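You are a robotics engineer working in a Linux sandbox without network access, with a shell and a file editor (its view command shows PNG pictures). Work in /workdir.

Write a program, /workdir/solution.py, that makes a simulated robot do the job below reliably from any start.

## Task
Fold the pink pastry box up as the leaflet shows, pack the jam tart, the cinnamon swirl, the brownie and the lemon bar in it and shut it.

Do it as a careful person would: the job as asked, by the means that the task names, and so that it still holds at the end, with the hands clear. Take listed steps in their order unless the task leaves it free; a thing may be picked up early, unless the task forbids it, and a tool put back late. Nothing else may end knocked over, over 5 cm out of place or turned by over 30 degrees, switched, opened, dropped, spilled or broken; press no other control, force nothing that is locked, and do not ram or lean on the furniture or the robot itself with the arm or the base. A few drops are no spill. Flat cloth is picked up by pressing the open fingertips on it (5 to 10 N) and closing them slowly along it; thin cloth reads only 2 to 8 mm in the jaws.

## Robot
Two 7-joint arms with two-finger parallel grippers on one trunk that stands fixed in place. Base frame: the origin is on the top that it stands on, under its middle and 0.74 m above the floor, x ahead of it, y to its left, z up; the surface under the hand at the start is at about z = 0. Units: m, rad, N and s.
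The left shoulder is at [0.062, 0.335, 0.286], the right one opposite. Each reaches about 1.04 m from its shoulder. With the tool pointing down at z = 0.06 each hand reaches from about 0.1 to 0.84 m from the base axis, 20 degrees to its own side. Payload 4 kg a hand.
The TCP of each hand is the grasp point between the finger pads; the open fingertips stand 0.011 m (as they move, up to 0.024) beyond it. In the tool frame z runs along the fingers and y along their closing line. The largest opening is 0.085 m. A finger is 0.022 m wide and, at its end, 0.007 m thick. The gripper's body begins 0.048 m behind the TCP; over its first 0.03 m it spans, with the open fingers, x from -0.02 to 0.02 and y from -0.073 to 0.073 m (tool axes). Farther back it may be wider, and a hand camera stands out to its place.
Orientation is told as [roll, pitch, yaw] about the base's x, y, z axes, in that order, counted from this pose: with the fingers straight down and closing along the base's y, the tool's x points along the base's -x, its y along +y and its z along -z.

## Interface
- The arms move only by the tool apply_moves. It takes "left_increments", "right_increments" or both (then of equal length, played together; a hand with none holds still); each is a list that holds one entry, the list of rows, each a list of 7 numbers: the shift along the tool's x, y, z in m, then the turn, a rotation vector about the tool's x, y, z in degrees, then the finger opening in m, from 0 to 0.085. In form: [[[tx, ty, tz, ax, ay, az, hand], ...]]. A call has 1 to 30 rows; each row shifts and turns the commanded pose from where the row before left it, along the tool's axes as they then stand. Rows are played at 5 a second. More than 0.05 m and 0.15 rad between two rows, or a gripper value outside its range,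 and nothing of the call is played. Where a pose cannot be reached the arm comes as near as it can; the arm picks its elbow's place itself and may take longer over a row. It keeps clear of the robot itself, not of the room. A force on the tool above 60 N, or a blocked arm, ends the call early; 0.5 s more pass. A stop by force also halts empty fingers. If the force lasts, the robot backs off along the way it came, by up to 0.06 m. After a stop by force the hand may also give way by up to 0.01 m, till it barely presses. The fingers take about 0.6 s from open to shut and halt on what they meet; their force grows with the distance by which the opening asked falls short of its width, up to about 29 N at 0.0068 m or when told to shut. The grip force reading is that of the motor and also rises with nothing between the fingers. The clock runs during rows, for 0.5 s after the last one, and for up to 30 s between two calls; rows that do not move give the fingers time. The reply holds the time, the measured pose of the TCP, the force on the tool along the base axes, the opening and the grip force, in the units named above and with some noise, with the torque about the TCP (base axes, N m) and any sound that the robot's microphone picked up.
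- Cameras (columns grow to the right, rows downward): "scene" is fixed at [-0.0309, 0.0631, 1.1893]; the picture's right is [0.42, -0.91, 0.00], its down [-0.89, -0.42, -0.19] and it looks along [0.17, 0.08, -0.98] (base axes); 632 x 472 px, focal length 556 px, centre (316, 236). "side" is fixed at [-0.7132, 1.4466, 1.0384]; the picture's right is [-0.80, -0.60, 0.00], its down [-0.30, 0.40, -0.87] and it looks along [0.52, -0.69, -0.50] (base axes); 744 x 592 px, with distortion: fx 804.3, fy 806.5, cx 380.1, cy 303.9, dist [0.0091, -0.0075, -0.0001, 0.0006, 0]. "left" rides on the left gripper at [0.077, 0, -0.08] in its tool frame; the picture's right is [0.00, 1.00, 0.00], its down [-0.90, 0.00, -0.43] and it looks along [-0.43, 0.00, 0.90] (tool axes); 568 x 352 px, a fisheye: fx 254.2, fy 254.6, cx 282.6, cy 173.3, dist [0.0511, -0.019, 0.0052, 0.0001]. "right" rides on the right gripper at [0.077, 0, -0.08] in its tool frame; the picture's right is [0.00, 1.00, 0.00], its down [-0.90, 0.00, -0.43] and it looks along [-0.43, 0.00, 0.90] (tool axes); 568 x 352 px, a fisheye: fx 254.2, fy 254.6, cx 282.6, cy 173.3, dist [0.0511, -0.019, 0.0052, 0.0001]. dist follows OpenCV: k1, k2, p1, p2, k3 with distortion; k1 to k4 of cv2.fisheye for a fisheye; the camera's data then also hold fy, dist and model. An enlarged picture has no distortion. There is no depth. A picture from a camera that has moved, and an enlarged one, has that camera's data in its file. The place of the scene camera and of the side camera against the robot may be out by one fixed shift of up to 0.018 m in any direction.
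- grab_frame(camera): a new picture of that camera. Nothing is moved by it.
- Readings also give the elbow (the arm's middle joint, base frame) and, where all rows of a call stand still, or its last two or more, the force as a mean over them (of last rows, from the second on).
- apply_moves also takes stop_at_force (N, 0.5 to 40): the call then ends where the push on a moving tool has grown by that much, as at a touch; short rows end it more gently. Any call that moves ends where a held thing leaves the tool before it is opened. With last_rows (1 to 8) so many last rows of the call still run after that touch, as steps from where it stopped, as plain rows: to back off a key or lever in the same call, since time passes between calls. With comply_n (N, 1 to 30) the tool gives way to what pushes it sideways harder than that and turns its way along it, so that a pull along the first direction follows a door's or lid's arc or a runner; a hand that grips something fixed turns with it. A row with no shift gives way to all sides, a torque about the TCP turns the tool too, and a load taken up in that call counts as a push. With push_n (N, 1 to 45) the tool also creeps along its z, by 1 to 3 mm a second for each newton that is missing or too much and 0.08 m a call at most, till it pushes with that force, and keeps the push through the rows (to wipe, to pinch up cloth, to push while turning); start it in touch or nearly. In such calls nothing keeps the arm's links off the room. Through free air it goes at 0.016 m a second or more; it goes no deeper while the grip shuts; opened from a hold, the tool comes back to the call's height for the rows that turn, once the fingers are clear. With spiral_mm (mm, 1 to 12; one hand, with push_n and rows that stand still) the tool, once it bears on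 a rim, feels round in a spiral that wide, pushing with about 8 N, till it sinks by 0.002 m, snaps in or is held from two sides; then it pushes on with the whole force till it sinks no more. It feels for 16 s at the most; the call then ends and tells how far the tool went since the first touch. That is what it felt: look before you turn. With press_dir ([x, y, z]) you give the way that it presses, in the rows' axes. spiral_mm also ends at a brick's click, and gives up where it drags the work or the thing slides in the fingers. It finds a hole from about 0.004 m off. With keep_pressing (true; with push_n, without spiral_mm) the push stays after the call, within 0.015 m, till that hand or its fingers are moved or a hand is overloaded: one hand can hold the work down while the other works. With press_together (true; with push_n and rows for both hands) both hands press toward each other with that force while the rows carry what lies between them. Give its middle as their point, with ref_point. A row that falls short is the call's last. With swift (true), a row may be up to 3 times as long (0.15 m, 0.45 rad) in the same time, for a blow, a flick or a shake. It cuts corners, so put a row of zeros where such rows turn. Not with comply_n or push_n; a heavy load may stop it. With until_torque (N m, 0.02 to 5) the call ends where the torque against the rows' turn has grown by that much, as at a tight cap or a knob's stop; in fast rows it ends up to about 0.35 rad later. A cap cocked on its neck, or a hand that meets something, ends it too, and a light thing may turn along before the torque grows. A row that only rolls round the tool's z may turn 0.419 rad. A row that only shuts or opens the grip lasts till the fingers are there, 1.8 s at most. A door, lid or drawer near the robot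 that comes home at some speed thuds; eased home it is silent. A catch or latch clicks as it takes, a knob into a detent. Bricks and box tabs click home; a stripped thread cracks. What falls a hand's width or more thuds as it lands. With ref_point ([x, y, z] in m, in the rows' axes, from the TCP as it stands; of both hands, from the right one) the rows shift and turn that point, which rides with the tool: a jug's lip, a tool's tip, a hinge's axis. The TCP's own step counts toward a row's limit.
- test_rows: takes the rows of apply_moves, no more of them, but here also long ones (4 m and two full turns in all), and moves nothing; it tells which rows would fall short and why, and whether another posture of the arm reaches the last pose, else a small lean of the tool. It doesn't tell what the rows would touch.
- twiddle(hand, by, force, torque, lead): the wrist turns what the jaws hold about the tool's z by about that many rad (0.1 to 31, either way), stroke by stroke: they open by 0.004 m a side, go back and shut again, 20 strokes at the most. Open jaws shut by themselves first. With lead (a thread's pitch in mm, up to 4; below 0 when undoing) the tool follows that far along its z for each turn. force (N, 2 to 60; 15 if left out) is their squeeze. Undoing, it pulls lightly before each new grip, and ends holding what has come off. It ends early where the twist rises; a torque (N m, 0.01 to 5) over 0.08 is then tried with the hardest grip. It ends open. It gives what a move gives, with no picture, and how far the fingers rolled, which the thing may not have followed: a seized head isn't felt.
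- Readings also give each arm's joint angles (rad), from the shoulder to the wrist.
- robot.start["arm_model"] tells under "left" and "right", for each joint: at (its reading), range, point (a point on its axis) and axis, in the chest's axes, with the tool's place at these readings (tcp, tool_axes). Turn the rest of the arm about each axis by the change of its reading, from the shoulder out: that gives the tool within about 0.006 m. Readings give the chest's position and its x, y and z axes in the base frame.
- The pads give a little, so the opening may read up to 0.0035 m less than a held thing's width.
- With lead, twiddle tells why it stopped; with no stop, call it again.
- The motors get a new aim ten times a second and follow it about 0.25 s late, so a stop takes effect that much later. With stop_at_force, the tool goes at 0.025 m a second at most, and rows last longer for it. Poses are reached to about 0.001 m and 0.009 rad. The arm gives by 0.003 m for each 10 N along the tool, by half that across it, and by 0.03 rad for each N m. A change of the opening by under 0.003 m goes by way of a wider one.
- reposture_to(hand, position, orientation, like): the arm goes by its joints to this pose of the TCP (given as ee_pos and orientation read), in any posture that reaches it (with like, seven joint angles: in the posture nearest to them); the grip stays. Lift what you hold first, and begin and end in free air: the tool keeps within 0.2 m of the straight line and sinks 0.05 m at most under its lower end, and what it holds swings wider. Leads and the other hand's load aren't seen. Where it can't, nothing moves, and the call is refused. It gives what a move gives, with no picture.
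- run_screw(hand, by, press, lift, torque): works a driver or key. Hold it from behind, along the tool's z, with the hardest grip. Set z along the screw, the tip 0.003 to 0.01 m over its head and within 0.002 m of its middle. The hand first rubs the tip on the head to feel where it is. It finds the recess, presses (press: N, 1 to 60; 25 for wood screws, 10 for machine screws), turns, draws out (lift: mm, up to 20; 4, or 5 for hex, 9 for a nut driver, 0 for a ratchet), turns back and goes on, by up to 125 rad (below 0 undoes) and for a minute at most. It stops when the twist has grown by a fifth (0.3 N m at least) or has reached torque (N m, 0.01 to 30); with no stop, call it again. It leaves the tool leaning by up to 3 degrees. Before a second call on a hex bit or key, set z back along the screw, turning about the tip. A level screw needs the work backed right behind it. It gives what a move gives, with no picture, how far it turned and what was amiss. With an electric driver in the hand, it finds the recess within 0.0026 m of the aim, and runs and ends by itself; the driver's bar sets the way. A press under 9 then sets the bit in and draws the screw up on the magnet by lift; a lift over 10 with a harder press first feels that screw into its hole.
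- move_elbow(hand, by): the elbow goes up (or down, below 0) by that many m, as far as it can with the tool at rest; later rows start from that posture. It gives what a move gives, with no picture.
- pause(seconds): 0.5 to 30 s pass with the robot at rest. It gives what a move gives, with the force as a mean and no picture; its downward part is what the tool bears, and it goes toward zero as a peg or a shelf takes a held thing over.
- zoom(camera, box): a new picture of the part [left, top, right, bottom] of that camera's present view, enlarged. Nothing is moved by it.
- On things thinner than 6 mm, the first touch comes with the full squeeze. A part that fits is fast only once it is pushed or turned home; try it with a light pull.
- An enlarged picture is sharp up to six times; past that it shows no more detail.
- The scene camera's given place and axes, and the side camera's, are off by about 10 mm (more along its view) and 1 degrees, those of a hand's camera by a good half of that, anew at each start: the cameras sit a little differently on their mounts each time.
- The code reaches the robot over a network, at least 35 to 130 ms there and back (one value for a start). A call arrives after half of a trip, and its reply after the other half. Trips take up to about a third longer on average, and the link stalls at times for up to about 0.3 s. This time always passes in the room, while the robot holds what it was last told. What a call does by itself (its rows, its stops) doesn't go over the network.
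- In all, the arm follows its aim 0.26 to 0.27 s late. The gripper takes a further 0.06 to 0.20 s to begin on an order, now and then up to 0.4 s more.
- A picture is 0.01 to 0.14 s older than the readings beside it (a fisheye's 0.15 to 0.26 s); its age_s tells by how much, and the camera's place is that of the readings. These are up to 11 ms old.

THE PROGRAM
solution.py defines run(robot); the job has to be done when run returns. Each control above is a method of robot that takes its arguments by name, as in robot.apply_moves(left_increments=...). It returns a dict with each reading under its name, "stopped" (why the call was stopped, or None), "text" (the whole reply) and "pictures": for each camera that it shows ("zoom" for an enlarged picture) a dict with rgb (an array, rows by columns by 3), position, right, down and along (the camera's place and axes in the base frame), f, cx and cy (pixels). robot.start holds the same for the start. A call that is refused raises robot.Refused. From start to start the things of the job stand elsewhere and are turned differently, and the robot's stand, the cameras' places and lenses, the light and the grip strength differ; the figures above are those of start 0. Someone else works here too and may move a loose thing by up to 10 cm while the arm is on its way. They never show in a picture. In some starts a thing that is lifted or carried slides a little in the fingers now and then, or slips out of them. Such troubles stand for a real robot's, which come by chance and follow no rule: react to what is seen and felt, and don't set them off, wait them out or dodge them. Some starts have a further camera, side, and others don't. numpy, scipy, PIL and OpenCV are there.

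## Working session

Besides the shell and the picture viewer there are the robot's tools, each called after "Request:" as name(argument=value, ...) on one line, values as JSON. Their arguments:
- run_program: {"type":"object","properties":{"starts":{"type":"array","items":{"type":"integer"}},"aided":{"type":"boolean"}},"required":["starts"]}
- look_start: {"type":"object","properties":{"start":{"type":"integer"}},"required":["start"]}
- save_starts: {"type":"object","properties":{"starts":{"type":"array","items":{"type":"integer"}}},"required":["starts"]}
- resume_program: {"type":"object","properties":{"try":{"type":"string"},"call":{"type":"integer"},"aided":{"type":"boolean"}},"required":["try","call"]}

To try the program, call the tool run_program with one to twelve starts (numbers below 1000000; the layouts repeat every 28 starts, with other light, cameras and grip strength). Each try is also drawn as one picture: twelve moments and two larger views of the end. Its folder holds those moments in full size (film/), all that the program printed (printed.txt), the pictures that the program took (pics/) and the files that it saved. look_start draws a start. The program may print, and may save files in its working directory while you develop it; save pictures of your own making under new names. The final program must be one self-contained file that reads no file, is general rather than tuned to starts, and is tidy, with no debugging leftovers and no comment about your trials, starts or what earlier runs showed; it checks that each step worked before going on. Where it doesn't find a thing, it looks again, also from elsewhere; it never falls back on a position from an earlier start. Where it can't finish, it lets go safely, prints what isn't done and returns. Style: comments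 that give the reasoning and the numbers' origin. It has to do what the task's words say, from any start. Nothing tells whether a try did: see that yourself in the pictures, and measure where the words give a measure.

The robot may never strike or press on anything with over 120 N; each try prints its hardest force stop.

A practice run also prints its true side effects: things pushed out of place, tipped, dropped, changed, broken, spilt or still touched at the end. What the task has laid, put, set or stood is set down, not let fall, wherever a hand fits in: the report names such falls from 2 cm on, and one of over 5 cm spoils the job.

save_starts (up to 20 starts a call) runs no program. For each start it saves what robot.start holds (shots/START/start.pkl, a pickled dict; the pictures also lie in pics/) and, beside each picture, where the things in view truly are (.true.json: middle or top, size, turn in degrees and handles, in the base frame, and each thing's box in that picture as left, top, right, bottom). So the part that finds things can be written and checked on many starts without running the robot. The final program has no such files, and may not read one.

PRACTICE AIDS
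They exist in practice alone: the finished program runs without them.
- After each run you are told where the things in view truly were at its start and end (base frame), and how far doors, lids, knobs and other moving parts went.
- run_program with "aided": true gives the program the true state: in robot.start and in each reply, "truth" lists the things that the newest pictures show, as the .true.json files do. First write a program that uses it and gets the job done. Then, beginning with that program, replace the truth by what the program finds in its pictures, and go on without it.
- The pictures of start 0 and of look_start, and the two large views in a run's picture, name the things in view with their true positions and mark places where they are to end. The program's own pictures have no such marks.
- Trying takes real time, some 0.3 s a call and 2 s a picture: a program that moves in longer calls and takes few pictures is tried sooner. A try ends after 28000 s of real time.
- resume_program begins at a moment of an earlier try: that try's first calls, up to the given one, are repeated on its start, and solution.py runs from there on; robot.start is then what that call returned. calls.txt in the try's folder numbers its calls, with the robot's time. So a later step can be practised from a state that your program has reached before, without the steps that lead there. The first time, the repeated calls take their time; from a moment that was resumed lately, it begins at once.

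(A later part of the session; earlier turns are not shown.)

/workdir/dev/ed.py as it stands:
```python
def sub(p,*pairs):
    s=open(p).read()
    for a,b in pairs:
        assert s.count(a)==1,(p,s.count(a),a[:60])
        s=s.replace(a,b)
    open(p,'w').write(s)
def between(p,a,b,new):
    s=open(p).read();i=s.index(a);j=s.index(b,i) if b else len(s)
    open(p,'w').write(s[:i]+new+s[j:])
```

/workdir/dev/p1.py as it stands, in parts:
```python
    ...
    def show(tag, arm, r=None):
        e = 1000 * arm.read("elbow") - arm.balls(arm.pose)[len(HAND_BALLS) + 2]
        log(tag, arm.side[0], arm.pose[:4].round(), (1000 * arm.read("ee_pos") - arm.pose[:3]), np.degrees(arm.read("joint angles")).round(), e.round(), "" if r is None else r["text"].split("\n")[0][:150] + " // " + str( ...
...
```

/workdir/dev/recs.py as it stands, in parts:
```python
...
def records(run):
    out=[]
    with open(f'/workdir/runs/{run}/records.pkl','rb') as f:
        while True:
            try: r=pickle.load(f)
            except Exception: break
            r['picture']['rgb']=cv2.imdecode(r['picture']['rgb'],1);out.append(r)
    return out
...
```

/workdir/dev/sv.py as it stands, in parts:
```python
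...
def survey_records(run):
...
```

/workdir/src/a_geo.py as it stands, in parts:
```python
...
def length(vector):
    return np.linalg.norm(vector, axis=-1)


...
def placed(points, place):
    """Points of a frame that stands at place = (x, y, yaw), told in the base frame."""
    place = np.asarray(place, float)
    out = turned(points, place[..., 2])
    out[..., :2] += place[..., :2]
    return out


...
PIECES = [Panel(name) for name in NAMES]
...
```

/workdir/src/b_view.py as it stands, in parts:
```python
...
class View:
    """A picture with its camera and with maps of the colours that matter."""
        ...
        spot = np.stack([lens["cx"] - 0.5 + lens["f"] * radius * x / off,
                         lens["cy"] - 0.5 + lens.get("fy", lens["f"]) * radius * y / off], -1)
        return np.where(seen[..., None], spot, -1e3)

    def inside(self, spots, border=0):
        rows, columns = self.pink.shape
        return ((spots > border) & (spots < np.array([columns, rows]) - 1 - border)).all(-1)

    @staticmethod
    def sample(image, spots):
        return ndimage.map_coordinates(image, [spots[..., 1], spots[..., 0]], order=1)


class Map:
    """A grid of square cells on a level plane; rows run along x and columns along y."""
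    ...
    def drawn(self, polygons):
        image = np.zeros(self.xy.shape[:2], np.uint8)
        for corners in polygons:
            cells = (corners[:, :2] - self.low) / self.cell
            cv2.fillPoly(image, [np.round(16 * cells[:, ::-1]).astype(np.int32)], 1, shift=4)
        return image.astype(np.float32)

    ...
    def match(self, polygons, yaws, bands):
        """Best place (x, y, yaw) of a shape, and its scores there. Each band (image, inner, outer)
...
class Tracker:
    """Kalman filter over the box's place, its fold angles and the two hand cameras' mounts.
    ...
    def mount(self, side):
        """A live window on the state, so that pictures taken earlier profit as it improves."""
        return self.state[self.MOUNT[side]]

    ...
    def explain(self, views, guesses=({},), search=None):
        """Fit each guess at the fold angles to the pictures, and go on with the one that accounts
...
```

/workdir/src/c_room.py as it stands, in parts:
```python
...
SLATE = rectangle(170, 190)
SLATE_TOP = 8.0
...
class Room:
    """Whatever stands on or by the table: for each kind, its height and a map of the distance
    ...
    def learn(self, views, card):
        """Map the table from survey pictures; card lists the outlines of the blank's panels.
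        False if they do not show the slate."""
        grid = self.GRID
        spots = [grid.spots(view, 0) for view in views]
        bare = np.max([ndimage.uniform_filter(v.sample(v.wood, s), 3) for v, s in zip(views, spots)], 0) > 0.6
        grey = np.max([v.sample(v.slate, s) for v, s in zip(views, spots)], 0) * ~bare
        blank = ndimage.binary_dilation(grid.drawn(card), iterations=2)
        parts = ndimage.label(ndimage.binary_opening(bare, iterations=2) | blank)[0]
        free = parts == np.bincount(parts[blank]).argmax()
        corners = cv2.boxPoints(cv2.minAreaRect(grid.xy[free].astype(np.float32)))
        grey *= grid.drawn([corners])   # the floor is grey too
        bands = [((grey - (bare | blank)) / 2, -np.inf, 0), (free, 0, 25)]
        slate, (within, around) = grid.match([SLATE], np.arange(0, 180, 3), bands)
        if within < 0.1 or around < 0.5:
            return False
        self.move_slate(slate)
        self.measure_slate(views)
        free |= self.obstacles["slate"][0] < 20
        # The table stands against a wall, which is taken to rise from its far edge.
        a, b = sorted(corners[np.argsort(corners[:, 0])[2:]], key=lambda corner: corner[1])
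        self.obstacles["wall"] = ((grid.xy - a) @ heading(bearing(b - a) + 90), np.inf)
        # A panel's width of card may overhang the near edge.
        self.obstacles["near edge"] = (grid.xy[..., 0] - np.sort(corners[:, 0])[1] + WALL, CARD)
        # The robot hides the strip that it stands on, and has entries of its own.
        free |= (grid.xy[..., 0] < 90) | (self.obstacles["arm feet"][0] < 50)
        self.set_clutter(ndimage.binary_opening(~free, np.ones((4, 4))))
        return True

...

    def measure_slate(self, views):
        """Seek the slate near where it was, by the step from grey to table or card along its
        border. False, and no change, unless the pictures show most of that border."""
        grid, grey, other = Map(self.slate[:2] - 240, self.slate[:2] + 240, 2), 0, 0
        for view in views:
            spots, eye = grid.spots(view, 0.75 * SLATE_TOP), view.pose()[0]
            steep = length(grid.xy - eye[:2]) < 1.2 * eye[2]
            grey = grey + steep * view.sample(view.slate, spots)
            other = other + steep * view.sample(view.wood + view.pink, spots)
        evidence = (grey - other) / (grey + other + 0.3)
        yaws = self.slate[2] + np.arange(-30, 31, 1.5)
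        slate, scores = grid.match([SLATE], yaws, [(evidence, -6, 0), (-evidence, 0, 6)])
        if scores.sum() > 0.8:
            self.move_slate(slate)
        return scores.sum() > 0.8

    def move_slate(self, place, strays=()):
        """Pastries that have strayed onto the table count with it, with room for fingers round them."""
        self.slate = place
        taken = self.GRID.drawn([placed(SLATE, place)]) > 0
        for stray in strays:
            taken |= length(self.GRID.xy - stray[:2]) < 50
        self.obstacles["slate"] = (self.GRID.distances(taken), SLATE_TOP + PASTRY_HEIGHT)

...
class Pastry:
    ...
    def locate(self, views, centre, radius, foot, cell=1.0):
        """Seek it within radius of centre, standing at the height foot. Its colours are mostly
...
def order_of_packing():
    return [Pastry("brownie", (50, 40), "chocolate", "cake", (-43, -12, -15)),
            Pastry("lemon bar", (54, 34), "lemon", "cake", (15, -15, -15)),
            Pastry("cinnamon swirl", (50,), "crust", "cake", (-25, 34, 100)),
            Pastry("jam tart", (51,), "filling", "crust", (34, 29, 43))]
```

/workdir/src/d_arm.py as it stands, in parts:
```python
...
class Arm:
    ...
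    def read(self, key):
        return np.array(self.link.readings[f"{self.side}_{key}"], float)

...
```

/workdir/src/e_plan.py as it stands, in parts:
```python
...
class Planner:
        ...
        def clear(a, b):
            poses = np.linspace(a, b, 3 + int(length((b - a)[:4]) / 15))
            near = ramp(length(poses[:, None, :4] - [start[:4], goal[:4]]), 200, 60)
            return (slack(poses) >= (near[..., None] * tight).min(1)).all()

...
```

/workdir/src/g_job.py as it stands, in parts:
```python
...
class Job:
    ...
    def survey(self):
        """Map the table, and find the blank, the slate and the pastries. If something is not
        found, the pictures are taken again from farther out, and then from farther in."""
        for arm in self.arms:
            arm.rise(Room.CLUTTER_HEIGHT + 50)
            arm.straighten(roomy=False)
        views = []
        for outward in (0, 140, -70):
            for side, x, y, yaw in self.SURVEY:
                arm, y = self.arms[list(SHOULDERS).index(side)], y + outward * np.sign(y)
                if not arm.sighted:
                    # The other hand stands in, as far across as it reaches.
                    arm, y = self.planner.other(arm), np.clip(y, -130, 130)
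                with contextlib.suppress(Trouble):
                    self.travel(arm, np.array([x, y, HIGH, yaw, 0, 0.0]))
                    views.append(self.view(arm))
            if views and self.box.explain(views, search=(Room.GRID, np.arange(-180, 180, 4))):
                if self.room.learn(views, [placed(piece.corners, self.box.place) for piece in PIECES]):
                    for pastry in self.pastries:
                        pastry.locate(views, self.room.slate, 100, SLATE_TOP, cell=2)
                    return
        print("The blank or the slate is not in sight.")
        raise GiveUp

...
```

```bash
cd /workdir; cat > /tmp/e.py <<'EOF'
exec(open('/workdir/dev/ed.py').read())
sub('src/c_room.py',
('''        grid = self.GRID
        spots = [grid.spots(view, 0) for view in views]
        bare = np.max([ndimage.uniform_filter(v.sample(v.wood, s), 3) for v, s in zip(views, spots)], 0) > 0.6
        grey = np.max([v.sample(v.slate, s) for v, s in zip(views, spots)], 0) * ~bare
''','''        grid = self.GRID
        self.slate = self.seek_slate(views, grid, np.arange(0, 180, 3))[0]
        if not self.measure_slate(views):
            return False
        bare = np.max([ndimage.uniform_filter(v.sample(v.wood, grid.spots(v, 0)), 3) for v in views], 0) > 0.6
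'''),
('''        grey *= grid.drawn([corners])   # the floor is grey too
        bands = [((grey - (bare | blank)) / 2, -np.inf, 0), (free, 0, 25)]
        slate, (within, around) = grid.match([SLATE], np.arange(0, 180, 3), bands)
        if within < 0.1 or around < 0.5:
            return False
        self.move_slate(slate)
        self.measure_slate(views)
''',''),
('''    def measure_slate(self, views):
        """Seek the slate near where it was, by the step from grey to table or card along its
        border. False, and no change, unless the pictures show most of that border."""
        grid, grey, other = Map(self.slate[:2] - 240, self.slate[:2] + 240, 2), 0, 0
''','''    @staticmethod
    def seek_slate(views, grid, yaws):
        """Its likeliest place, by the step from grey to table or card along its border, and
        whether the pictures show enough of that. The leaflet's grey foot comes to 0.7 of the 2."""
        grey = other = 0
'''),
('''        evidence = (grey - other) / (grey + other + 0.3)
        yaws = self.slate[2] + np.arange(-30, 31, 1.5)
        slate, scores = grid.match([SLATE], yaws, [(evidence, -6, 0), (-evidence, 0, 6)])
        if scores.sum() > 0.8:
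            self.move_slate(slate)
        return scores.sum() > 0.8
''','''        evidence, band = (grey - other) / (grey + other + 0.3), 2 * grid.cell + 2
        place, scores = grid.match([SLATE], yaws, [(evidence, -band, 0), (-evidence, 0, band)])
        return place, scores.sum() > 0.8

    def measure_slate(self, views):
        """Seek the slate near where it was. False, and no change, if it does not show."""
        near = Map(self.slate[:2] - 240, self.slate[:2] + 240, 2)
        place, shown = self.seek_slate(views, near, self.slate[2] + np.arange(-30, 31, 1.5))
        if shown:
            self.move_slate(place)
        return shown
'''))
sub('src/g_job.py',
('''                    for pastry in self.pastries:
                        pastry.locate(views, self.room.slate, 100, SLATE_TOP, cell=2)
                    return
''','''                    # Nothing counts as the slate unless pastries lie on it.
                    if sum(pastry.locate(views, self.room.slate, 100, SLATE_TOP, cell=2) for pastry in self.pastries):
                        return
'''))
EOF
python3 /tmp/e.py; cat > dev/sv_all.py <<'EOF'
exec(open('/workdir/dev/sv.py').read().split("if __name__")[0])
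_m=Map.match;LOG=[]
def m(self,*a):
    r=_m(self,*a);LOG.append(r[1]);return r
Map.match=m
for f in sorted(glob.glob('/workdir/runs/*/records.pkl'))[::-1][int(sys.argv[1])::2]:
    run=f.split('/')[-2]
    R=survey_records(run)
    if len(R)<6 or 'serving slate' not in R[-1].get('things',{}) or run[:3] in ('045','036','039'): continue
  
    for n in range(6,len(R)+1,6):
        box=Tracker();room=Room()
        views=[View(r['picture'],r['side'],box.mount(r['side'])) for r in R[:n]]
        ok=box.explain(views,search=(Room.GRID,np.arange(-180,180,4)))
        T=R[-1]['things'];t=T['serving slate'];sl=np.array(t['centre'][:2])*1000
        LOG.clear()
        ok2=room.learn(views,[placed(p.corners,box.place) for p in PIECES])
        P=order_of_packing()
        fo=[p.locate(views,room.slate,100,SLATE_TOP,cell=2) for p in P]
        print(run,n,ok,ok2,round(length(room.slate[:2]-sl)),'%.2f %.2f'%(LOG[0].sum(),LOG[1].sum()),' '.join((f"{length(p.place[:2]-1000*np.array(T[p.name]['centre'][:2])):.0f}" if p.seen else '-')+f"({s[0]:.2f},{s[1]+s[2]:.2f})" for p,s in zip(P,LOG[2:])),flush=True)
EOF
(timeout 560 python3 dev/sv_all.py 0 > /tmp/a.txt & timeout 560 python3 dev/sv_all.py 1 > /tmp/b.txt; wait); sort /tmp/a.txt /tmp/b.txt
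```

```text
046_start13 6 True True 1 1.45 1.32 2(0.80,0.69) 0(0.98,0.64) 1(0.99,0.59) 1(0.91,0.61)
046_start19 6 True True 2 1.41 1.38 1(0.83,0.71) 0(0.99,0.62) 1(0.97,0.63) 2(0.93,0.49)
046_start2 6 True True 2 1.09 1.19 1(0.85,0.67) -(0.00,0.63) -(0.15,0.58) 2(0.89,0.54)
046_start4 6 True True 2 1.35 1.34 0(0.81,0.75) 0(0.99,0.62) 2(0.93,0.59) 1(0.90,0.42)
046_start7 6 True True 1 1.40 1.45 1(0.82,0.73) 1(0.99,0.65) 2(0.98,0.65) 1(0.94,0.55)
046_start8 6 True True 2 1.33 1.34 2(0.81,0.70) 3(0.97,0.63) 0(0.99,0.69) 1(0.87,0.53)
047_start30 6 True True 2 1.00 1.07 1(0.81,0.65) -(0.00,0.59) -(0.22,0.58) 2(0.88,0.49)
047_start32 6 True True 2 1.29 1.22 0(0.80,0.70) 0(0.99,0.54) 0(0.98,0.58) 1(0.82,0.44)
047_start35 6 True True 2 1.25 1.27 1(0.77,0.71) 1(0.99,0.66) 1(0.99,0.58) 1(0.95,0.54)
047_start36 6 True True 2 1.30 1.32 2(0.82,0.70) 1(0.99,0.64) 0(0.98,0.67) 1(0.88,0.49)
047_start41 6 True True 1 1.47 1.33 1(0.81,0.68) 0(0.98,0.64) 1(0.99,0.58) 1(0.91,0.54)
047_start47 6 True True 2 1.33 1.38 1(0.79,0.70) 0(0.99,0.63) 1(0.98,0.59) 0(0.92,0.54)
049_start31 6 True True 1 1.36 1.28 1(0.80,0.71) 2(0.99,0.63) 1(0.99,0.64) 0(0.91,0.60)
049_start33 6 True True 2 1.27 1.24 1(0.81,0.72) 1(0.98,0.77) 3(0.95,0.56) 1(0.94,0.43)
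049_start38 6 True True 3 1.17 1.22 3(0.79,0.70) 4(0.62,0.53) 1(0.96,0.64) 1(0.91,0.43)
049_start39 6 True True 1 1.40 1.30 4(0.82,0.61) 2(0.99,0.70) 1(0.99,0.53) 0(0.95,0.52)
049_start57 6 True True 1 1.33 1.30 -(0.52,0.10) 4(0.95,0.68) 1(0.84,0.64) 3(0.92,0.39)
049_start58 6 True True 2 0.99 1.01 1(0.86,0.65) -(0.00,0.63) -(0.18,0.56) 2(0.89,0.50)
049_start64 6 True True 2 1.30 1.29 0(0.79,0.66) 1(0.99,0.66) 0(0.99,0.61) 1(0.92,0.46)
049_start84 6 True True 3 1.18 1.35 -(0.41,0.37) 1(0.60,0.41) -(0.46,0.34) -(0.96,0.15)
053_start32 6 True True 2 1.31 1.27 0(0.80,0.71) 0(0.99,0.60) 2(0.98,0.59) 1(0.84,0.43)
053_start34 6 True True 2 1.44 1.24 1(0.83,0.66) 1(0.99,0.60) 0(0.94,0.70) 1(0.86,0.47)
053_start37 6 True True 1 1.21 1.28 4(0.83,0.72) 1(0.95,0.66) 4(0.98,0.71) 3(0.92,0.41)
053_start38 6 True True 3 1.20 1.25 3(0.79,0.71) 4(0.61,0.54) 2(0.96,0.63) 1(0.91,0.42)
053_start40 6 True True 1 1.41 1.29 1(0.81,0.70) 1(0.99,0.59) 1(0.98,0.65) 1(0.92,0.52)
053_start41 6 True True 1 1.50 1.35 1(0.80,0.69) 0(0.98,0.65) 1(0.99,0.58) 1(0.91,0.56)
053_start84 6 True True 2 1.25 1.31 1(0.79,0.76) 1(0.99,0.68) 1(0.98,0.60) 1(0.93,0.42)
054_start34 6 True True 2 1.45 1.25 1(0.82,0.66) 1(0.99,0.61) 0(0.94,0.68) 1(0.87,0.50)
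054_start37 6 True True 1 1.22 1.27 4(0.83,0.72) 1(0.95,0.67) 4(0.98,0.70) 3(0.91,0.41)
054_start38 6 True True 3 1.20 1.25 3(0.79,0.70) 4(0.62,0.53) 2(0.96,0.65) 1(0.91,0.42)
054_start42 6 True True 1 1.22 1.29 2(0.81,0.73) 2(0.70,0.59) 2(0.98,0.65) 1(0.91,0.47)
054_start43 6 True True 1 1.26 1.24 0(0.79,0.69) 0(0.96,0.61) 1(0.96,0.68) 1(0.89,0.56)
054_start55 6 True True 4 0.98 1.06 6(0.83,0.74) 4(0.95,0.58) 2(0.86,0.52) 1(0.92,0.31)
055_start44 6 True True 1 1.24 1.32 1(0.80,0.74) 4(0.96,0.69) 2(0.95,0.64) 1(0.95,0.57)
055_start45 6 True True 1 1.48 1.22 1(0.78,0.69) 1(0.99,0.69) 0(0.98,0.66) 1(0.89,0.58)
055_start46 6 True True 3 1.22 1.24 1(0.83,0.67) 2(0.77,0.55) 1(0.88,0.62) 2(0.92,0.47)
055_start49 6 True True 1 1.22 1.25 2(0.84,0.72) 16(0.92,0.31) 3(0.93,0.59) 0(0.91,0.53)
055_start50 6 True True 1 1.36 1.31 1(0.78,0.65) 2(0.69,0.53) 3(0.92,0.64) 1(0.92,0.50)
055_start51 6 True True 1 1.42 1.32 1(0.80,0.71) 1(0.79,0.61) 2(0.97,0.64) 0(0.89,0.59)
055_start52 6 True True 1 1.27 1.24 3(0.89,0.57) 1(0.95,0.68) 2(0.94,0.70) 2(0.90,0.46)
055_start53 6 True True 1 1.39 1.38 3(0.81,0.75) 2(0.98,0.64) 8(0.97,0.46) 1(0.90,0.59)
055_start54 6 True True 2 1.33 1.30 2(0.81,0.68) 2(0.99,0.67) 2(0.94,0.64) 1(0.89,0.49)
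057_start117 6 True True 1 1.28 1.24 1(0.82,0.72) 1(0.98,0.76) 2(0.98,0.55) 1(0.94,0.45)
057_start119 6 True True 2 1.24 1.23 2(0.78,0.72) 1(0.99,0.65) 2(0.99,0.63) 1(0.93,0.56)
060_start115 6 True True 1 1.36 1.35 1(0.83,0.68) 0(0.99,0.63) 1(0.98,0.60) 0(0.95,0.53)
060_start119 6 True True 2 1.24 1.23 2(0.78,0.72) 1(0.99,0.65) 2(0.99,0.63) 1(0.93,0.55)
060_start145 6 True True 2 1.31 1.30 2(0.82,0.72) 1(0.98,0.74) 2(0.98,0.59) 1(0.94,0.49)
060_start149 6 True True 1 1.21 1.29 3(0.80,0.71) 3(0.80,0.63) 2(0.97,0.68) 2(0.89,0.43)
060_start152 6 True True 2 1.44 1.46 2(0.83,0.66) 3(0.99,0.62) 0(0.99,0.62) 1(0.93,0.58)
060_start153 6 True True 1 1.49 1.36 2(0.80,0.69) 0(0.98,0.64) 3(0.94,0.58) 1(0.93,0.56)
060_start159 6 True True 2 1.34 1.31 1(0.79,0.71) 0(0.99,0.61) 1(0.97,0.63) 0(0.90,0.50)
060_start163 6 True True 2 1.45 1.28 1(0.82,0.69) 1(0.57,0.49) 4(0.97,0.66) 2(0.94,0.56)
061_start169 6 True True 3 1.23 1.27 -(0.00,0.60) -(0.55,0.01) 3(0.95,0.70) 2(0.90,0.57)
061_start174 6 True True 1 1.44 1.33 1(0.81,0.70) 1(0.99,0.64) 2(0.89,0.64) 1(0.91,0.49)
061_start180 6 True True 1 1.45 1.29 1(0.82,0.67) 2(0.99,0.62) 1(0.98,0.66) 1(0.92,0.53)
063_start206 6 True True 0 1.26 1.34 5(0.81,0.73) 8(0.55,0.45) 2(0.93,0.57) 3(0.94,0.40)
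064_start206 6 True True 0 1.27 1.35 5(0.82,0.73) 8(0.55,0.44) 2(0.93,0.58) 1(0.93,0.42)
064_start234 6 True True 0 1.18 1.20 1(0.81,0.74) 0(0.95,0.61) 2(0.94,0.65) 1(0.93,0.44)
064_start240 12 True True 1 1.36 1.49 1(0.80,0.78) 2(0.99,0.67) 0(0.98,0.70) 2(0.95,0.55)
064_start240 18 True True 1 1.35 1.47 1(0.81,0.74) 2(0.99,0.67) 2(0.98,0.70) 2(0.95,0.55)
064_start240 6 True True 1 1.21 1.31 1(0.80,0.73) 8(0.96,0.62) 2(0.95,0.69) 1(0.92,0.58)
064_start241 6 True True 1 1.45 1.29 1(0.80,0.70) 1(0.99,0.69) 2(0.99,0.61) 1(0.91,0.63)
064_start245 6 True True 2 1.29 1.26 3(0.84,0.70) 13(0.94,0.43) 4(0.95,0.62) 1(0.91,0.55)
064_start246 6 True True 1 1.36 1.33 2(0.80,0.66) 2(0.66,0.51) 1(0.94,0.65) 1(0.92,0.55)
064_start248 6 True True 2 1.33 1.29 5(0.87,0.57) 2(0.95,0.71) 2(0.95,0.67) 2(0.90,0.50)
064_start249 6 True True 1 1.35 1.36 1(0.80,0.77) 1(0.98,0.68) 7(0.92,0.47) 1(0.92,0.52)
064_start250 6 True True 2 1.36 1.31 2(0.82,0.68) 2(0.99,0.64) 1(0.98,0.67) 1(0.85,0.56)
064_start251 6 True True 2 1.06 1.01 4(0.83,0.73) 2(0.95,0.58) 3(0.87,0.54) 1(0.95,0.31)
```

```bash
cd /workdir; grep -n -A60 "== pack" runs/064_start240/log.txt | cut -c1-200 | head -50; echo; grep -n -B12 -A12 "not between" runs/064_start251/log.txt | cut -c1-220
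```

```text
110:[1139 #489] == pack the pastries real 1784
111-[1146 #491]   locate brownie False err None true [ 304. -553. -115.] 0.017 0
112-[1151 #493]   locate brownie True err [ 23. 448. -77.] true [ 304. -553. -115.] 0.017 0
113-[1151 #493]   locate brownie False err [ 23. 448. -77.] true [ 304. -553. -115.] 0.017 0
114-[1157 #495]   locate brownie False err [ 23. 448. -77.] true [ 304. -553. -115.] 0.017 0
115-[1157 #495] PRINT While trying to pack the pastries: the brownie is not where it was.
116-[1164 #499]   INSPECT l err [-1.4 -0.8 -0.5] | Lbe=88 B=13 Rw=88 Fl=70 | 
117-[1168 #501]   locate brownie False err [ 23. 448. -77.] true [ 304. -553. -115.] 0.017 0
118-[1174 #504]   locate brownie False err [ 23. 448. -77.] true [ 304. -553. -115.] 0.017 0
119-[1179 #506]   locate brownie False err [ 23. 448. -77.] true [ 304. -553. -115.] 0.017 0
120-[1184 #508]   locate brownie True err [ 23. 448. -77.] true [ 304. -553. -115.] 0.017 0
121-[1184 #508]   locate brownie False err [ 23. 448. -77.] true [ 304. -553. -115.] 0.017 0
122-[1191 #510]   locate brownie False err [ 23. 448. -77.] true [ 304. -553. -115.] 0.017 0
123-[1191 #510] PRINT While trying to pack the pastries: the brownie is not where it was.
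124-[1198 #514]   INSPECT r err [-0.5 -1.2 -0.5] | Lbe=88 B=13 Rw=88 Fl=70 | 
125-[1202 #516]   locate brownie False err [ 23. 448. -77.] true [ 304. -553. -115.] 0.017 0
126-[1209 #519]   locate brownie False err [ 23. 448. -77.] true [ 304. -553. -115.] 0.017 0
127-[1214 #521]   locate brownie False err [ 23. 448. -77.] true [ 304. -553. -115.] 0.017 0
128-[1219 #523]   locate brownie True err [ 23. 446. -77.] true [ 304. -553. -115.] 0.017 0
129-[1219 #523]   locate brownie True err [-14. 470. -80.] true [ 304. -553. -115.] 0.017 0
130-[1232 #526]   locate brownie False err [-14. 470. -80.] true [ 304. -553. -115.] 0.017 0
131-[1232 #526] PRINT While trying to pack the pastries: the brownie is not where it was.
132-[1242 #530]   INSPECT r err [-0.3 -1.5 -0.4] | Lbe=88 B=13 Rw=88 Fl=70 | 
133-[1246 #532]   locate brownie False err [-14. 470. -80.] true [ 304. -553. -115.] 0.017 0
134-[1251 #534]   locate brownie True err [-111.  475.  -53.] true [ 304. -553. -115.] 0.017 0
135-[1251 #534]   locate brownie False err [-111.  475.  -53.] true [ 304. -553. -115.] 0.017 0
136-[1264 #538]   locate brownie False err [-111.  475.  -53.] true [ 304. -553. -115.] 0.017 0
137-[1264 #538] PRINT While trying to pack the pastries: the brownie is not where it was.
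138-[1271 #542]   INSPECT l err [-1.6 -1.  -0.4] | Lbe=88 B=13 Rw=88 Fl=70 | 
139-[1277 #544]   locate brownie False err [-111.  475.  -53.] true [ 304. -553. -115.] 0.017 0
140-[1282 #546]   locate brownie False err [-111.  475.  -53.] true [ 304. -553. -115.] 0.017 0
141-[1290 #548]   locate brownie False err [-111.  475.  -53.] true [ 304. -553. -115.] 0.017 0
142-[1296 #550]   locate brownie True err [ 21. 448. -77.] true [ 304. -553. -115.] 0.017 0
143-[1296 #550]   locate brownie True err [-16. 471. -80.] true [ 304. -553. -115.] 0.017 0
144-[1306 #553]   locate brownie False err [-16. 471. -80.] true [ 304. -553. -115.] 0.017 0
145-[1306 #553] PRINT While trying to pack the pastries: the brownie is not where it was.
146-[1315 #557]   INSPECT l err [-1.3 -0.6 -0.6] | Lbe=88 B=13 Rw=88 Fl=70 | 
147-[1319 #559]   locate brownie False err [-16. 471. -80.] true [ 304. -553. -115.] 0.017 0
148-[1324 #561]   locate brownie False err [-16. 471. -80.] true [ 304. -553. -115.] 0.017 0
149-[1332 #563]   locate brownie False err [-16. 471. -80.] true [ 304. -553. -115.] 0.017 0
150-[1338 #565]   locate brownie True err [ 23. 446. -77.] true [ 304. -553. -115.] 0.017 0
151-[1338 #565]   locate brownie False err [ 23. 446. -77.] true [ 304. -553. -115.] 0.017 0
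152-[1347 #567]   locate brownie False err [ 23. 446. -77.] true [ 304. -553. -115.] 0.017 0
153-[1347 #567] PRINT While trying to pack the pastries: the brownie is not where it was.
154-[1352 #569] PRINT Not done: pack the pastries; get under the lid; shut the lid.
155-[1354 #571] END real 2083
156-[1354 #571] Lbe=88 B=13 Rw=88 Fl=70 {'brownie': ([301.0, 263.0, 17.0], 0), 'lemon bar': ([384.0, 268.0, 17.0], 0), 'cinnamon swirl': ([386.0, 176.0, 17.0], 0), 'jam tart': ([302.0, 170.0, 17.0], 0

90-[945 #414] == fold the lid's flap real 1516
91-[945 #414] choose flap r [270.   0.] hold [ -5. 140.   0.  12.] [ 288.1  -52.7 -102.1] -> [ 268.1  -52.7 -142.1] (6.7s)
92-[945 #414]  leg l [-81.5   0.  270. ] 5/5 (0.0s)
93-[954 #416]   look l err [-0.7  0.  -0. ]  | 
94-[966 #423]   look l err [-0.8 -1.1 -0.1]  | 
95-[966 #423] choose flap r [270.   0.] hold [ -5. 140.   0.  12.] [ 268.   -50.6 -142.1] -> stay (0.0s)
96-[979 #429]   look rl err [-0.8 -0.5 -0.3]  | 
97-[986 #434]   look rl err [-1.5 -2.  -0.6]  | 
98-[1018 #444]   INSPECT l err [-1.   1.4 -0.4] | Rbe=87 Lbe=88 B=14 Fl=66 | 
99-[1018 #444] == pack the pastries real 1630
100-[1018 #444] choose take [   7.  -192.6   38.5   90.   -14.    40. ] l [165. -14.] hold None [ 269.7  -52.5 -142.4] -> stay (6.0s)
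101-[1029 #446]   locate brownie True err [ -3.  -6. -90.] true [   6. -193.   90.] 0.017 0
102:[1040 #450] PRINT While trying to pack the pastries: the brownie is not between the fingers.
103-[1051 #455]   INSPECT l err [-1.  -0.7 -0.3] | Rbe=87 Lbe=88 B=14 Fl=66 | 
104-[1056 #457]   locate brownie True err [ 3. -2.  0.] true [   5. -192.   90.] 0.017 0
105-[1056 #457]   locate brownie True err [ 2. -1.  0.] true [   5. -192.   90.] 0.017 0
106-[1064 #460]   locate brownie True err [ 2. -1.  0.] true [   5. -192.   90.] 0.017 0
107-[1100 #475]   INSPECT l err [-0.9 -0.7 -0.1] | Rbe=87 Lbe=88 B=14 Fl=66 | 
108-[1104 #477]   locate brownie True err [0.8 0.5 0. ] true [ 228. -261.   90.] 0.009 0
109-[1104 #477]   locate brownie True err [1.8 0.5 0. ] true [ 228. -261.   90.] 0.009 0
110-[1104 #477] choose take [ 229.8 -260.5   33.1   90.     0.    40. ] l [-15.   0.] hold None [ 268.3  -50.9 -142.1] -> stay (0.0s)
111-[1110 #479]   locate brownie True err [0.8 0.5 0. ] true [ 228. -261.   90.] 0.009 0
112-[1124 #486]   look l err [-0.3 -1.2 -0.1]  | 
113-[1138 #495]   look l err [ 0.2 -1.2 -0. ]  | 
114-[1138 #495]   locate brownie True err [-2. -0.  1.] true [ 296.  -17. -157.] 0.011 0
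115-[1145 #497]   locate lemon bar True err [2. 1. 1.] true [  15. -111.    2.] 0.017 0
116-[1175 #513]   INSPECT l err [-0.8 -0.3 -0.4] | Rbe=87 Lbe=88 B=14 Fl=66 | 
117-[1181 #515]   locate lemon bar True err [ 0.6 -2.3 -3. ] true [171. 100.   3.] 0.009 0
118-[1181 #515]   locate lemon bar True err [ 1.6 -0.3  0. ] true [171. 100.   3.] 0.009 0
119-[1181 #515] choose take [172.6  99.7  33.8   3.    0.   34. ] r [-15.   0.] hold None [ 268.4  -51.2 -142.4] -> stay (0.0s)
120-[1200 #520]   locate lemon bar True err [-0.4 -2.3  0. ] true [171. 100.   3.] 0.009 0
121-[1203 #521]    MOVED lemon bar [171. 100.   9.] -> [118.  95.   9.] 2.0 0
122:[1209 #524] PRINT While trying to pack the pastries: the lemon bar is not between the fingers.
123-[1219 #528]   INSPECT r err [-0.5 -0.5 -0.4] | Rbe=87 Lbe=88 B=14 Fl=66 | 
124-[1225 #530]   locate lemon bar True err [-2.4 -0.3 -2. ] true [118.  95.   2.] 0.009 0
125-[1225 #530]   locate lemon bar True err [-2.4  0.7  1. ] true [118.  95.   2.] 0.009 0
126-[1225 #530] choose take [115.6  95.7  33.8 183.    0.   34. ] r [-15.   0.] hold None [ 268.   -51.3 -142.4] -> stay (0.0s)
127-[1233 #532]   locate lemon bar True err [-0.4  0.7  1. ] true [118.  95.   2.] 0.009 0
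128-[1246 #539]   look r err [ 0.4 -0.3 -0.2]  | 
129-[1259 #548]   look r err [ 0.3 -0.5 -0.2]  | 
130-[1259 #548]   locate lemon bar True err [-1.5 -0.4  1. ] true [249. -49.  23.] 0.011 0
131-[1259 #548] choose take [ 107.  -126.    37.6    0.     0.    50. ] l [280.   0.] hold None [ 267.4  -51.9 -142.2] -> stay (0.0s)
132-[1276 #554]   locate cinnamon swirl True err [1. 1. 0.] true [ 106. -125.  122.] 0.017 0
133-[1289 #561]   look l err [-0.1 -0.1 -0.3]  | 
134-[1312 #576]   look l err [ 0.  -0.3 -0.2]  | 
```

```bash
cd /workdir; python3 - <<'EOF'
import glob,re
for f in sorted(glob.glob('runs/0[56]*/log.txt')):
    L=[l for l in open(f) if ' locate ' in l]
    for a,b in zip(L,L[1:]):
        if a.split(']')[0]==b.split(']')[0] and a.split('locate')[1][:7]==b.split('locate')[1][:7] and 'True' in a and 'False' in b and '240' not in f: print(f,a.strip()[:150])
    for a in L:
        m=re.search(r'True err \[(.*?)\]',a)
        if m and '240' not in f:
            e=list(map(float,m.group(1).split()))
            if max(abs(e[0]),abs(e[1]))>20 or abs(e[2])>20: print('  BAD',f,a.strip()[:150])
EOF
grep -n -B14 -A8 "passed its limit" runs/064_start248/log.txt | cut -c1-220
```

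```text
  BAD runs/055_start49/log.txt [27 #14]   locate lemon bar True err [-8. 14. 67.] true [ 166. -631.  131.] 0.017 0
  BAD runs/055_start52/log.txt [27 #14]   locate brownie True err [-1.  4. 66.] true [ 145. -631.  126.] 0.017 0
  BAD runs/064_start245/log.txt [26 #14]   locate lemon bar True err [-6. 12. 67.] true [ 166. -631.  131.] 0.017 0
  BAD runs/064_start248/log.txt [26 #14]   locate brownie True err [ 0.  6. 66.] true [ 145. -631.  126.] 0.017 0
  BAD runs/064_start251/log.txt [1029 #446]   locate brownie True err [ -3.  -6. -90.] true [   6. -193.   90.] 0.017 0
59-[593 #249]   look r err [ 0.  -1.8 -0.5]  | 
60-[593 #249] choose left back ear l [180.   0.] hold [ 22. -30.  90.  12.] [ 415.3 -258.7  -22.5] -> stay (0.1s)
61-[601 #254]   look lr err [ 0.2  0.6 -0.6]  | 
62-[607 #259]   look lr err [ 0.2  0.4 -0.8]  | 
63-[636 #269]   INSPECT l err [-0.4 -0.3 -0.5] |  | 
64-[636 #269] == get hold of the lid real 967
65-[636 #269] choose flap l [270.   0.] hold [ -5. 160.   0.  12.] [ 416.5 -257.1  -22.5] -> stay (0.0s)
66-[657 #276]   look lr err [-0.6  1.2 -0.4]  | 
67-[664 #281]   look lr err [-0.2  1.2 -0.3]  | 
68-[707 #301]   INSPECT r err [ 0.3  0.5 -0.3] | Fl=45 | 
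69-[707 #301] == raise the back wall real 1070
70-[707 #301] choose back wall l [180.   0.] hold [-0. -5. 90. 12.] [ 417.4 -256.6  -22.3] -> stay (0.1s)
71-[723 #307]   look lr err [-0.7  0.4 -0.4]  | 
72-[730 #312]   look lr err [-0.9  0.1 -0.5]  | 
73:[738 #316]    TXT stopped in row 9 (right hand): the force on the tool passed its limit at 60 N (the readings are from after the stop); the commanded pose is now the measured one
74-[738 #316] PRINT While trying to raise the back wall: the left hand met something.
75-[744 #321]   INSPECT l err [-0.3 -0.2 -0.4] | L=2 Fl=47 | 
76-[752 #323]   INSPECT lr err [-0.1 -0.2 -0.4] | Fl=47 | 
77-[752 #323] choose back wall l [180.   0.] hold [-0. -5. 90. 12.] [ 415.8 -258.1  -22.4] -> stay (0.1s)
78-[762 #327]   look lr err [-0.3 -0.1 -0.4]  | 
79-[769 #332]   look lr err [-0.4 -0.3 -0.4]  | 
80-[809 #355]   INSPECT l err [-0.1 -1.3 -0.6] | B=58 Fl=40 | 
81-[809 #355] == fold the lid's wings real 1220
```

```bash
cd /workdir; cat src/d_arm.py
```

```text
# ---------------------------------------------------------------------------- the arms

# A hand's pose is six numbers: the TCP; the way it faces, which is away from its camera; how
# far it leans back, toward the camera; and the opening of its fingers.
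X, Y, Z, YAW, LEAN, GRIP = range(6)
FINGER_HALF_WIDTH = 11.0
UPPER_ARM, FOREARM, WRIST_TO_TCP = 421.0, 314.0, 310.0   # from the robot's arm model
SHOULDER_RADIUS = 72.0

# The hand as balls, from its outline in pictures: x, y and z in the tool frame, the radius, and
# how far y grows with the opening.
HAND_BALLS = np.array(
    [(0, side * y, z, radius, side * share) for side in (1, -1) for y, z, radius, share in
     ((2, 11, 13, 0.5), (16, -21, 16, 0.35), (30, -41, 18, 0.3), (44, -63, 19, 0.14), (26, -85, 22, 0))]
    + [(x, y, z, radius, 0) for x, y, z, radius in
       ((-32, 0, -102, 25), (77, 0, -99, 24), (50, 22, -151, 31), (50, -22, -151, 31), (0, 0, -130, 41),
        (0, 0, -170, 41), (0, 0, -210, 42), (0, 0, -250, 46), (0, 0, -WRIST_TO_TCP, 58))])
HAND = slice(0, len(HAND_BALLS))
LINKS = slice(len(HAND_BALLS), None)
ELBOW = len(HAND_BALLS) + 2
RADII = np.concatenate([HAND_BALLS[:, 3], [52, 52, 62, 58, 58, 58]])


def overhang(grip):
    """How far the fingertips stand beyond the TCP: they swing on an arc, from 24 shut to 11."""
    return 24 - 53 * (1 - np.sqrt(1 - (np.maximum(grip / 2 - 5, 0) / 57) ** 2))


def tool_axes(poses):
    """The tool's x, y and z as the columns of a matrix."""
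    (c, s), (upright, tilt) = (np.moveaxis(heading(poses[..., k]), -1, 0) for k in (YAW, LEAN))
    rows = [(-c * upright, -s, c * tilt), (-s * upright, c, s * tilt), (-tilt, 0 * c, -upright)]
    return np.stack([np.stack(row, -1) for row in rows], -2)


def fingertip(point, face, lean=0, grip=0, ahead=0):
    """The pose that has the fingers' end at point, or a spot so far ahead of its middle."""
    pose = np.array([*point, face, lean, grip], float)
    pose[:3] -= tool_axes(pose) @ (-ahead, 0, overhang(grip))
    return pose


def front_edge(point, face, lean=0):
    return fingertip(point, face, lean, ahead=FINGER_HALF_WIDTH)


def changed(poses, index, value):
    poses = np.array(poses, float)
    poses[..., index] = value
    return poses


def in_base(poses, place):
    """Poses told in the box frame, for a box that stands at place."""
    out = placed(poses, place)
    out[..., YAW] += np.asarray(place)[..., 2]
    return out


def flipped(poses):
    """The same fingers in the same place, with the camera on their other side."""
    return np.asarray(poses) * [1, 1, 1, 1, -1, 1] + [0, 0, 0, 180, 0, 0]


def hand_balls(poses):
    centres = HAND_BALLS[:, :3] + (poses[..., GRIP, None] * HAND_BALLS[:, 4])[..., None] * [0, 1, 0]
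    return poses[..., None, :3] + centres @ np.swapaxes(tool_axes(poses), -1, -2)


def gap_between(balls, others, part=slice(None)):
    """The least gap between a part of one arm and the other; the links may be left out of both."""
    radii = RADII[:balls.shape[-2]]
    apart = length(balls[..., part, None, :] - others[..., None, :, :])
    return (apart - radii[part, None] - radii).min((-2, -1))


class Link:
    """The robot, with its latest readings and a count of the clicks that it has heard."""

    def __init__(self, robot):
        self.robot, self.readings, self.clicks = robot, robot.start, 0

    def call(self, control, **arguments):
        try:
            reply = getattr(self.robot, control)(**arguments)
        except self.robot.Refused as refusal:
            raise Trouble(f"{control} was refused: {refusal}") from refusal
        if "left_ee_pos" in reply:
            self.readings = reply
        self.clicks += str(reply.get("heard", "")).count("click")
        return reply

    def wait(self, seconds):
        self.call("pause", seconds=seconds)


class Arm:
    """One arm. Its yaw is kept unwrapped, because the last joint cannot go all the way round."""

    def __init__(self, link, side):
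        self.link, self.side, self.shoulder = link, side, SHOULDERS[side]
        self.pose = np.append(1000 * self.read("ee_pos"), [0, 0, min(85, 1000 * self.read("gripper_width"))])
        roll = np.degrees(self.read("joint angles")[6]) * (1 if side == "right" else -1)
        self.pose[YAW] = bearing(self.pose[:3] - self.shoulder) + 180 + roll
        self.load = None   # the pastry that it holds
        # A camera whose picture is mostly pure white or black is of no use.
        grey = np.asarray(link.readings["pictures"][side]["rgb"]).mean(-1)
        self.sighted = ((grey > 20) & (grey < 245)).mean() > 0.4
        self.sync()

    def read(self, key):
        return np.array(self.link.readings[f"{self.side}_{key}"], float)

    def sync(self):
        """Take the measured pose for the commanded one. Rows are relative, so the two drift
        apart through stops and pushes; in free air and at rest this makes rows exact again."""
        angles = self.read("orientation")
        self.axes = Rotation.from_euler("xyz", angles).as_matrix() * [-1, 1, -1]
        yaw = self.pose[YAW] + wrap(np.degrees(angles[2]) - self.pose[YAW])
        self.pose = np.array([*1000 * self.read("ee_pos"), yaw, -np.degrees(angles[1]), self.pose[GRIP]])

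    def tip(self, ahead=0):
        """Where the fingers' end is, as measured."""
        return 1000 * self.read("ee_pos") + self.axes @ (-ahead, 0, overhang(self.pose[GRIP]))

    def jaws(self):
        return 1000 * float(self.read("gripper_width"))

    # -- the arm's shape and limits

    def to_wrist(self, poses):
        return poses[..., :3] - WRIST_TO_TCP * tool_axes(poses)[..., 2] - self.shoulder

    def roll(self, poses):
        """The yaw counted from the arm's own direction; the last joint spans 5 to 355 of it."""
        return poses[..., YAW] - bearing(self.to_wrist(poses))

    def wound(self, poses):
        """A run of poses, turned by as many full turns as bring its first into the joint's range."""
        poses = np.array(poses, float)
        poses[..., YAW] -= 360 * np.floor(self.roll(poses[..., :1, :]) / 360)
        return poses

    def balls(self, poses, elbow=None):
        """Centres of the balls that cover hand and arm; the elbow as high as it goes, if not given."""
        hand = hand_balls(poses)
        wrist = hand[..., -1, :]
        if elbow is None:
            span = length(wrist - self.shoulder)[..., None]
            way = (wrist - self.shoulder) / span
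            along = np.minimum((span ** 2 + UPPER_ARM ** 2 - FOREARM ** 2) / (2 * span), UPPER_ARM)
            upward = UP - way * way[..., 2:]
            upward /= length(upward)[..., None]
            elbow = self.shoulder + along * way + np.sqrt(UPPER_ARM ** 2 - along ** 2) * upward
        links = [wrist + t * (elbow - wrist) for t in (0.35, 0.67, 1)]
        links += [elbow + t * (self.shoulder - elbow) for t in (0.22, 0.44, 0.66)]
        return np.concatenate([hand, np.stack(links, -2)], -2)

    def present_balls(self):
        return self.balls(self.pose, 1000 * self.read("elbow"))

    def slack(self, poses, room, over_slate=False):
        """What is left, in mm or degrees, of reach, of roll and of the gap to the room. The
        elbow's stops keep the wrist 245 to 735 from the shoulder. The robot steers its links
        round its own body, so for that only the hand is tested."""
        span, roll, balls = length(self.to_wrist(poses)), self.roll(poses), self.balls(poses)
        gaps = [(gap - RADII)[..., slice(None) if kind in ("wall", "clutter") else HAND].min(-1)
                for kind, gap in room.gaps(balls) if not (over_slate and kind == "slate")]
        gaps += [(length(balls - shoulder) - RADII - SHOULDER_RADIUS)[..., HAND].min(-1)
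                 for shoulder in SHOULDERS.values()]
        return np.stack([np.minimum(span - 252, 722 - span), np.minimum(roll - 15, 345 - roll),
                         np.min(gaps, 0) - 5], -1)

    # -- moving

    def rows(self, poses):
        rows, place, axes = [], self.pose[:3], self.axes
        for pose, after in zip(poses, tool_axes(np.array(poses))):
            turn = np.degrees(Rotation.from_matrix(axes.T @ after).as_rotvec())
            rows.append([*((pose[:3] - place) @ axes / 1000).tolist(), *turn.tolist(), float(pose[GRIP]) / 1000])
            place, axes = pose[:3], after
        return {f"{self.side}_increments": [rows]}

    def rehearse(self, poses):
        """Ask the robot, which knows its joints and its body better than the balls here do."""
        if "every row is in reach" not in self.link.call("test_rows", **self.rows(poses))["text"]:
            raise OutOfReach(f"the {self.side} arm would fall short")

    def line(self, poses, step):
        """Rows' worth of poses along straight lines through poses, each turned the short way."""
        path = [self.pose]
        for pose in poses:
            start, move = path[-1], pose - path[-1]
            move[YAW] = wrap(move[YAW])
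            count = int(np.ceil(max(length(move[:3]) / step, length(move[3:5]) / 7.5, 1e-6)))
            path += [start + move * k / count for k in range(1, count + 1)]
        return path[1:]

    def play(self, path, push=None, **options):
        """Play one pose a row, pushing with the force vector push. False if a force stopped it."""
        while path:
            part, path = path[:30], path[30:]
            if push is not None:
                options.update(push_n=float(length(push)), press_dir=(push @ self.axes / length(push)).tolist())
            reply = self.link.call("apply_moves", **self.rows(part), **options)
            self.pose, self.axes = np.array(part[-1]), tool_axes(part[-1])
            short, stop = "out of reach" in reply["text"], reply["stopped"]
            if short or stop or push is not None:
                self.pose[YAW] = part[len(part) // 2][YAW]
                self.sync()
            if short:
                raise OutOfReach(f"the {self.side} arm fell short")
            emptied = re.search(r"row (\d+).*left the tool", stop or "")
            if self.load and (emptied or self.jaws() < self.pose[GRIP] + 1):
                self.unload()
                raise Trouble(f"the pastry has slipped out of the {self.side} hand")
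            if emptied:
                # The robot also says so when both fingertips come off card that they only touched.
                path = self.line([part[max(int(emptied[1]), 1) - 1]], 48) + part[int(emptied[1]):] + path
            elif stop:
                return False
        return True

    def go(self, *poses, step=48, guard=None, settle=False):
        """Move through poses. With guard, a push of so many newtons is taken for a mishap."""
        path = self.line(poses, step)
        path += path[-1:] * (2 if settle else 0)
        if not self.play(path, **({"stop_at_force": guard} if guard else {})):
            raise Trouble(f"the {self.side} hand met something")
        if settle:
            self.sync()

    def feel(self, shift, force):
        """Creep along shift, at 10 mm a second; True if the hand was stopped by force."""
        return not self.play(self.line([self.pose + np.append(shift, [0, 0, 0])], 2), stop_at_force=force)

    def touch_down(self, height):
        """Land the fingertip on a surface at about that height. So light a threshold is now and
        then tripped by noise; a real obstacle trips it again in the same place."""
        for _ in range(5):
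            self.feel(UP * (height - 4 - self.tip()[2]), 3)
            lowest = min(self.tip(side * FINGER_HALF_WIDTH)[2] for side in (-1, 1))
            if lowest < height + 1:
                return
        if lowest > height + 3:
            raise Trouble(f"the {self.side} hand landed on something")

    def press(self, force, keep=False):
        if not self.play([self.pose] * 6, push=-force * UP, **({"keep_pressing": True} if keep else {})):
            raise Trouble(f"the {self.side} hand was overloaded")

    def set_jaws(self, grip):
        self.play([changed(self.pose, GRIP, grip)])

    def unload(self):
        """The pastry leaves the hand, and will be found about here."""
        self.load.place[:2], self.load = self.pose[:2], None

    def straighten(self, roomy):
        """The plans count on a high elbow, but the robot lets it drift sideways until a joint meets
        its end. With the upper arm upright, the first and third joints also get wound against each
        other. Only a move by the joints undoes that, and it needs room, as it may swing the hand."""
        if self.balls(self.pose)[ELBOW, Z] - 1000 * self.read("elbow")[Z] > 12:
            self.link.call("move_elbow", hand=self.side, by=0.4)
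        if roomy and abs(np.degrees(self.read("joint angles")[2])) > 20:
            sense = 1 if self.side == "right" else -1
            like = [sense * bearing(self.to_wrist(self.pose)), 10, 0, 100, 0, 70, sense * (self.roll(self.pose) - 180)]
            with contextlib.suppress(Trouble):
                self.link.call("reposture_to", hand=self.side, position=self.read("ee_pos").tolist(),
                               orientation=self.read("orientation").tolist(), like=np.radians(like).tolist())
        self.sync()

    def rise(self, height):
        """Go straight up."""
        self.go(changed(self.pose, Z, max(height, self.pose[Z])), settle=True)

    def sink(self, pose):
        """Come down on a pose, feeling the way from where the box's walls end."""
        self.go(changed(pose, Z, max(pose[Z] + 15, 95)), settle=True)
        self.go(pose, step=5, guard=10)
```

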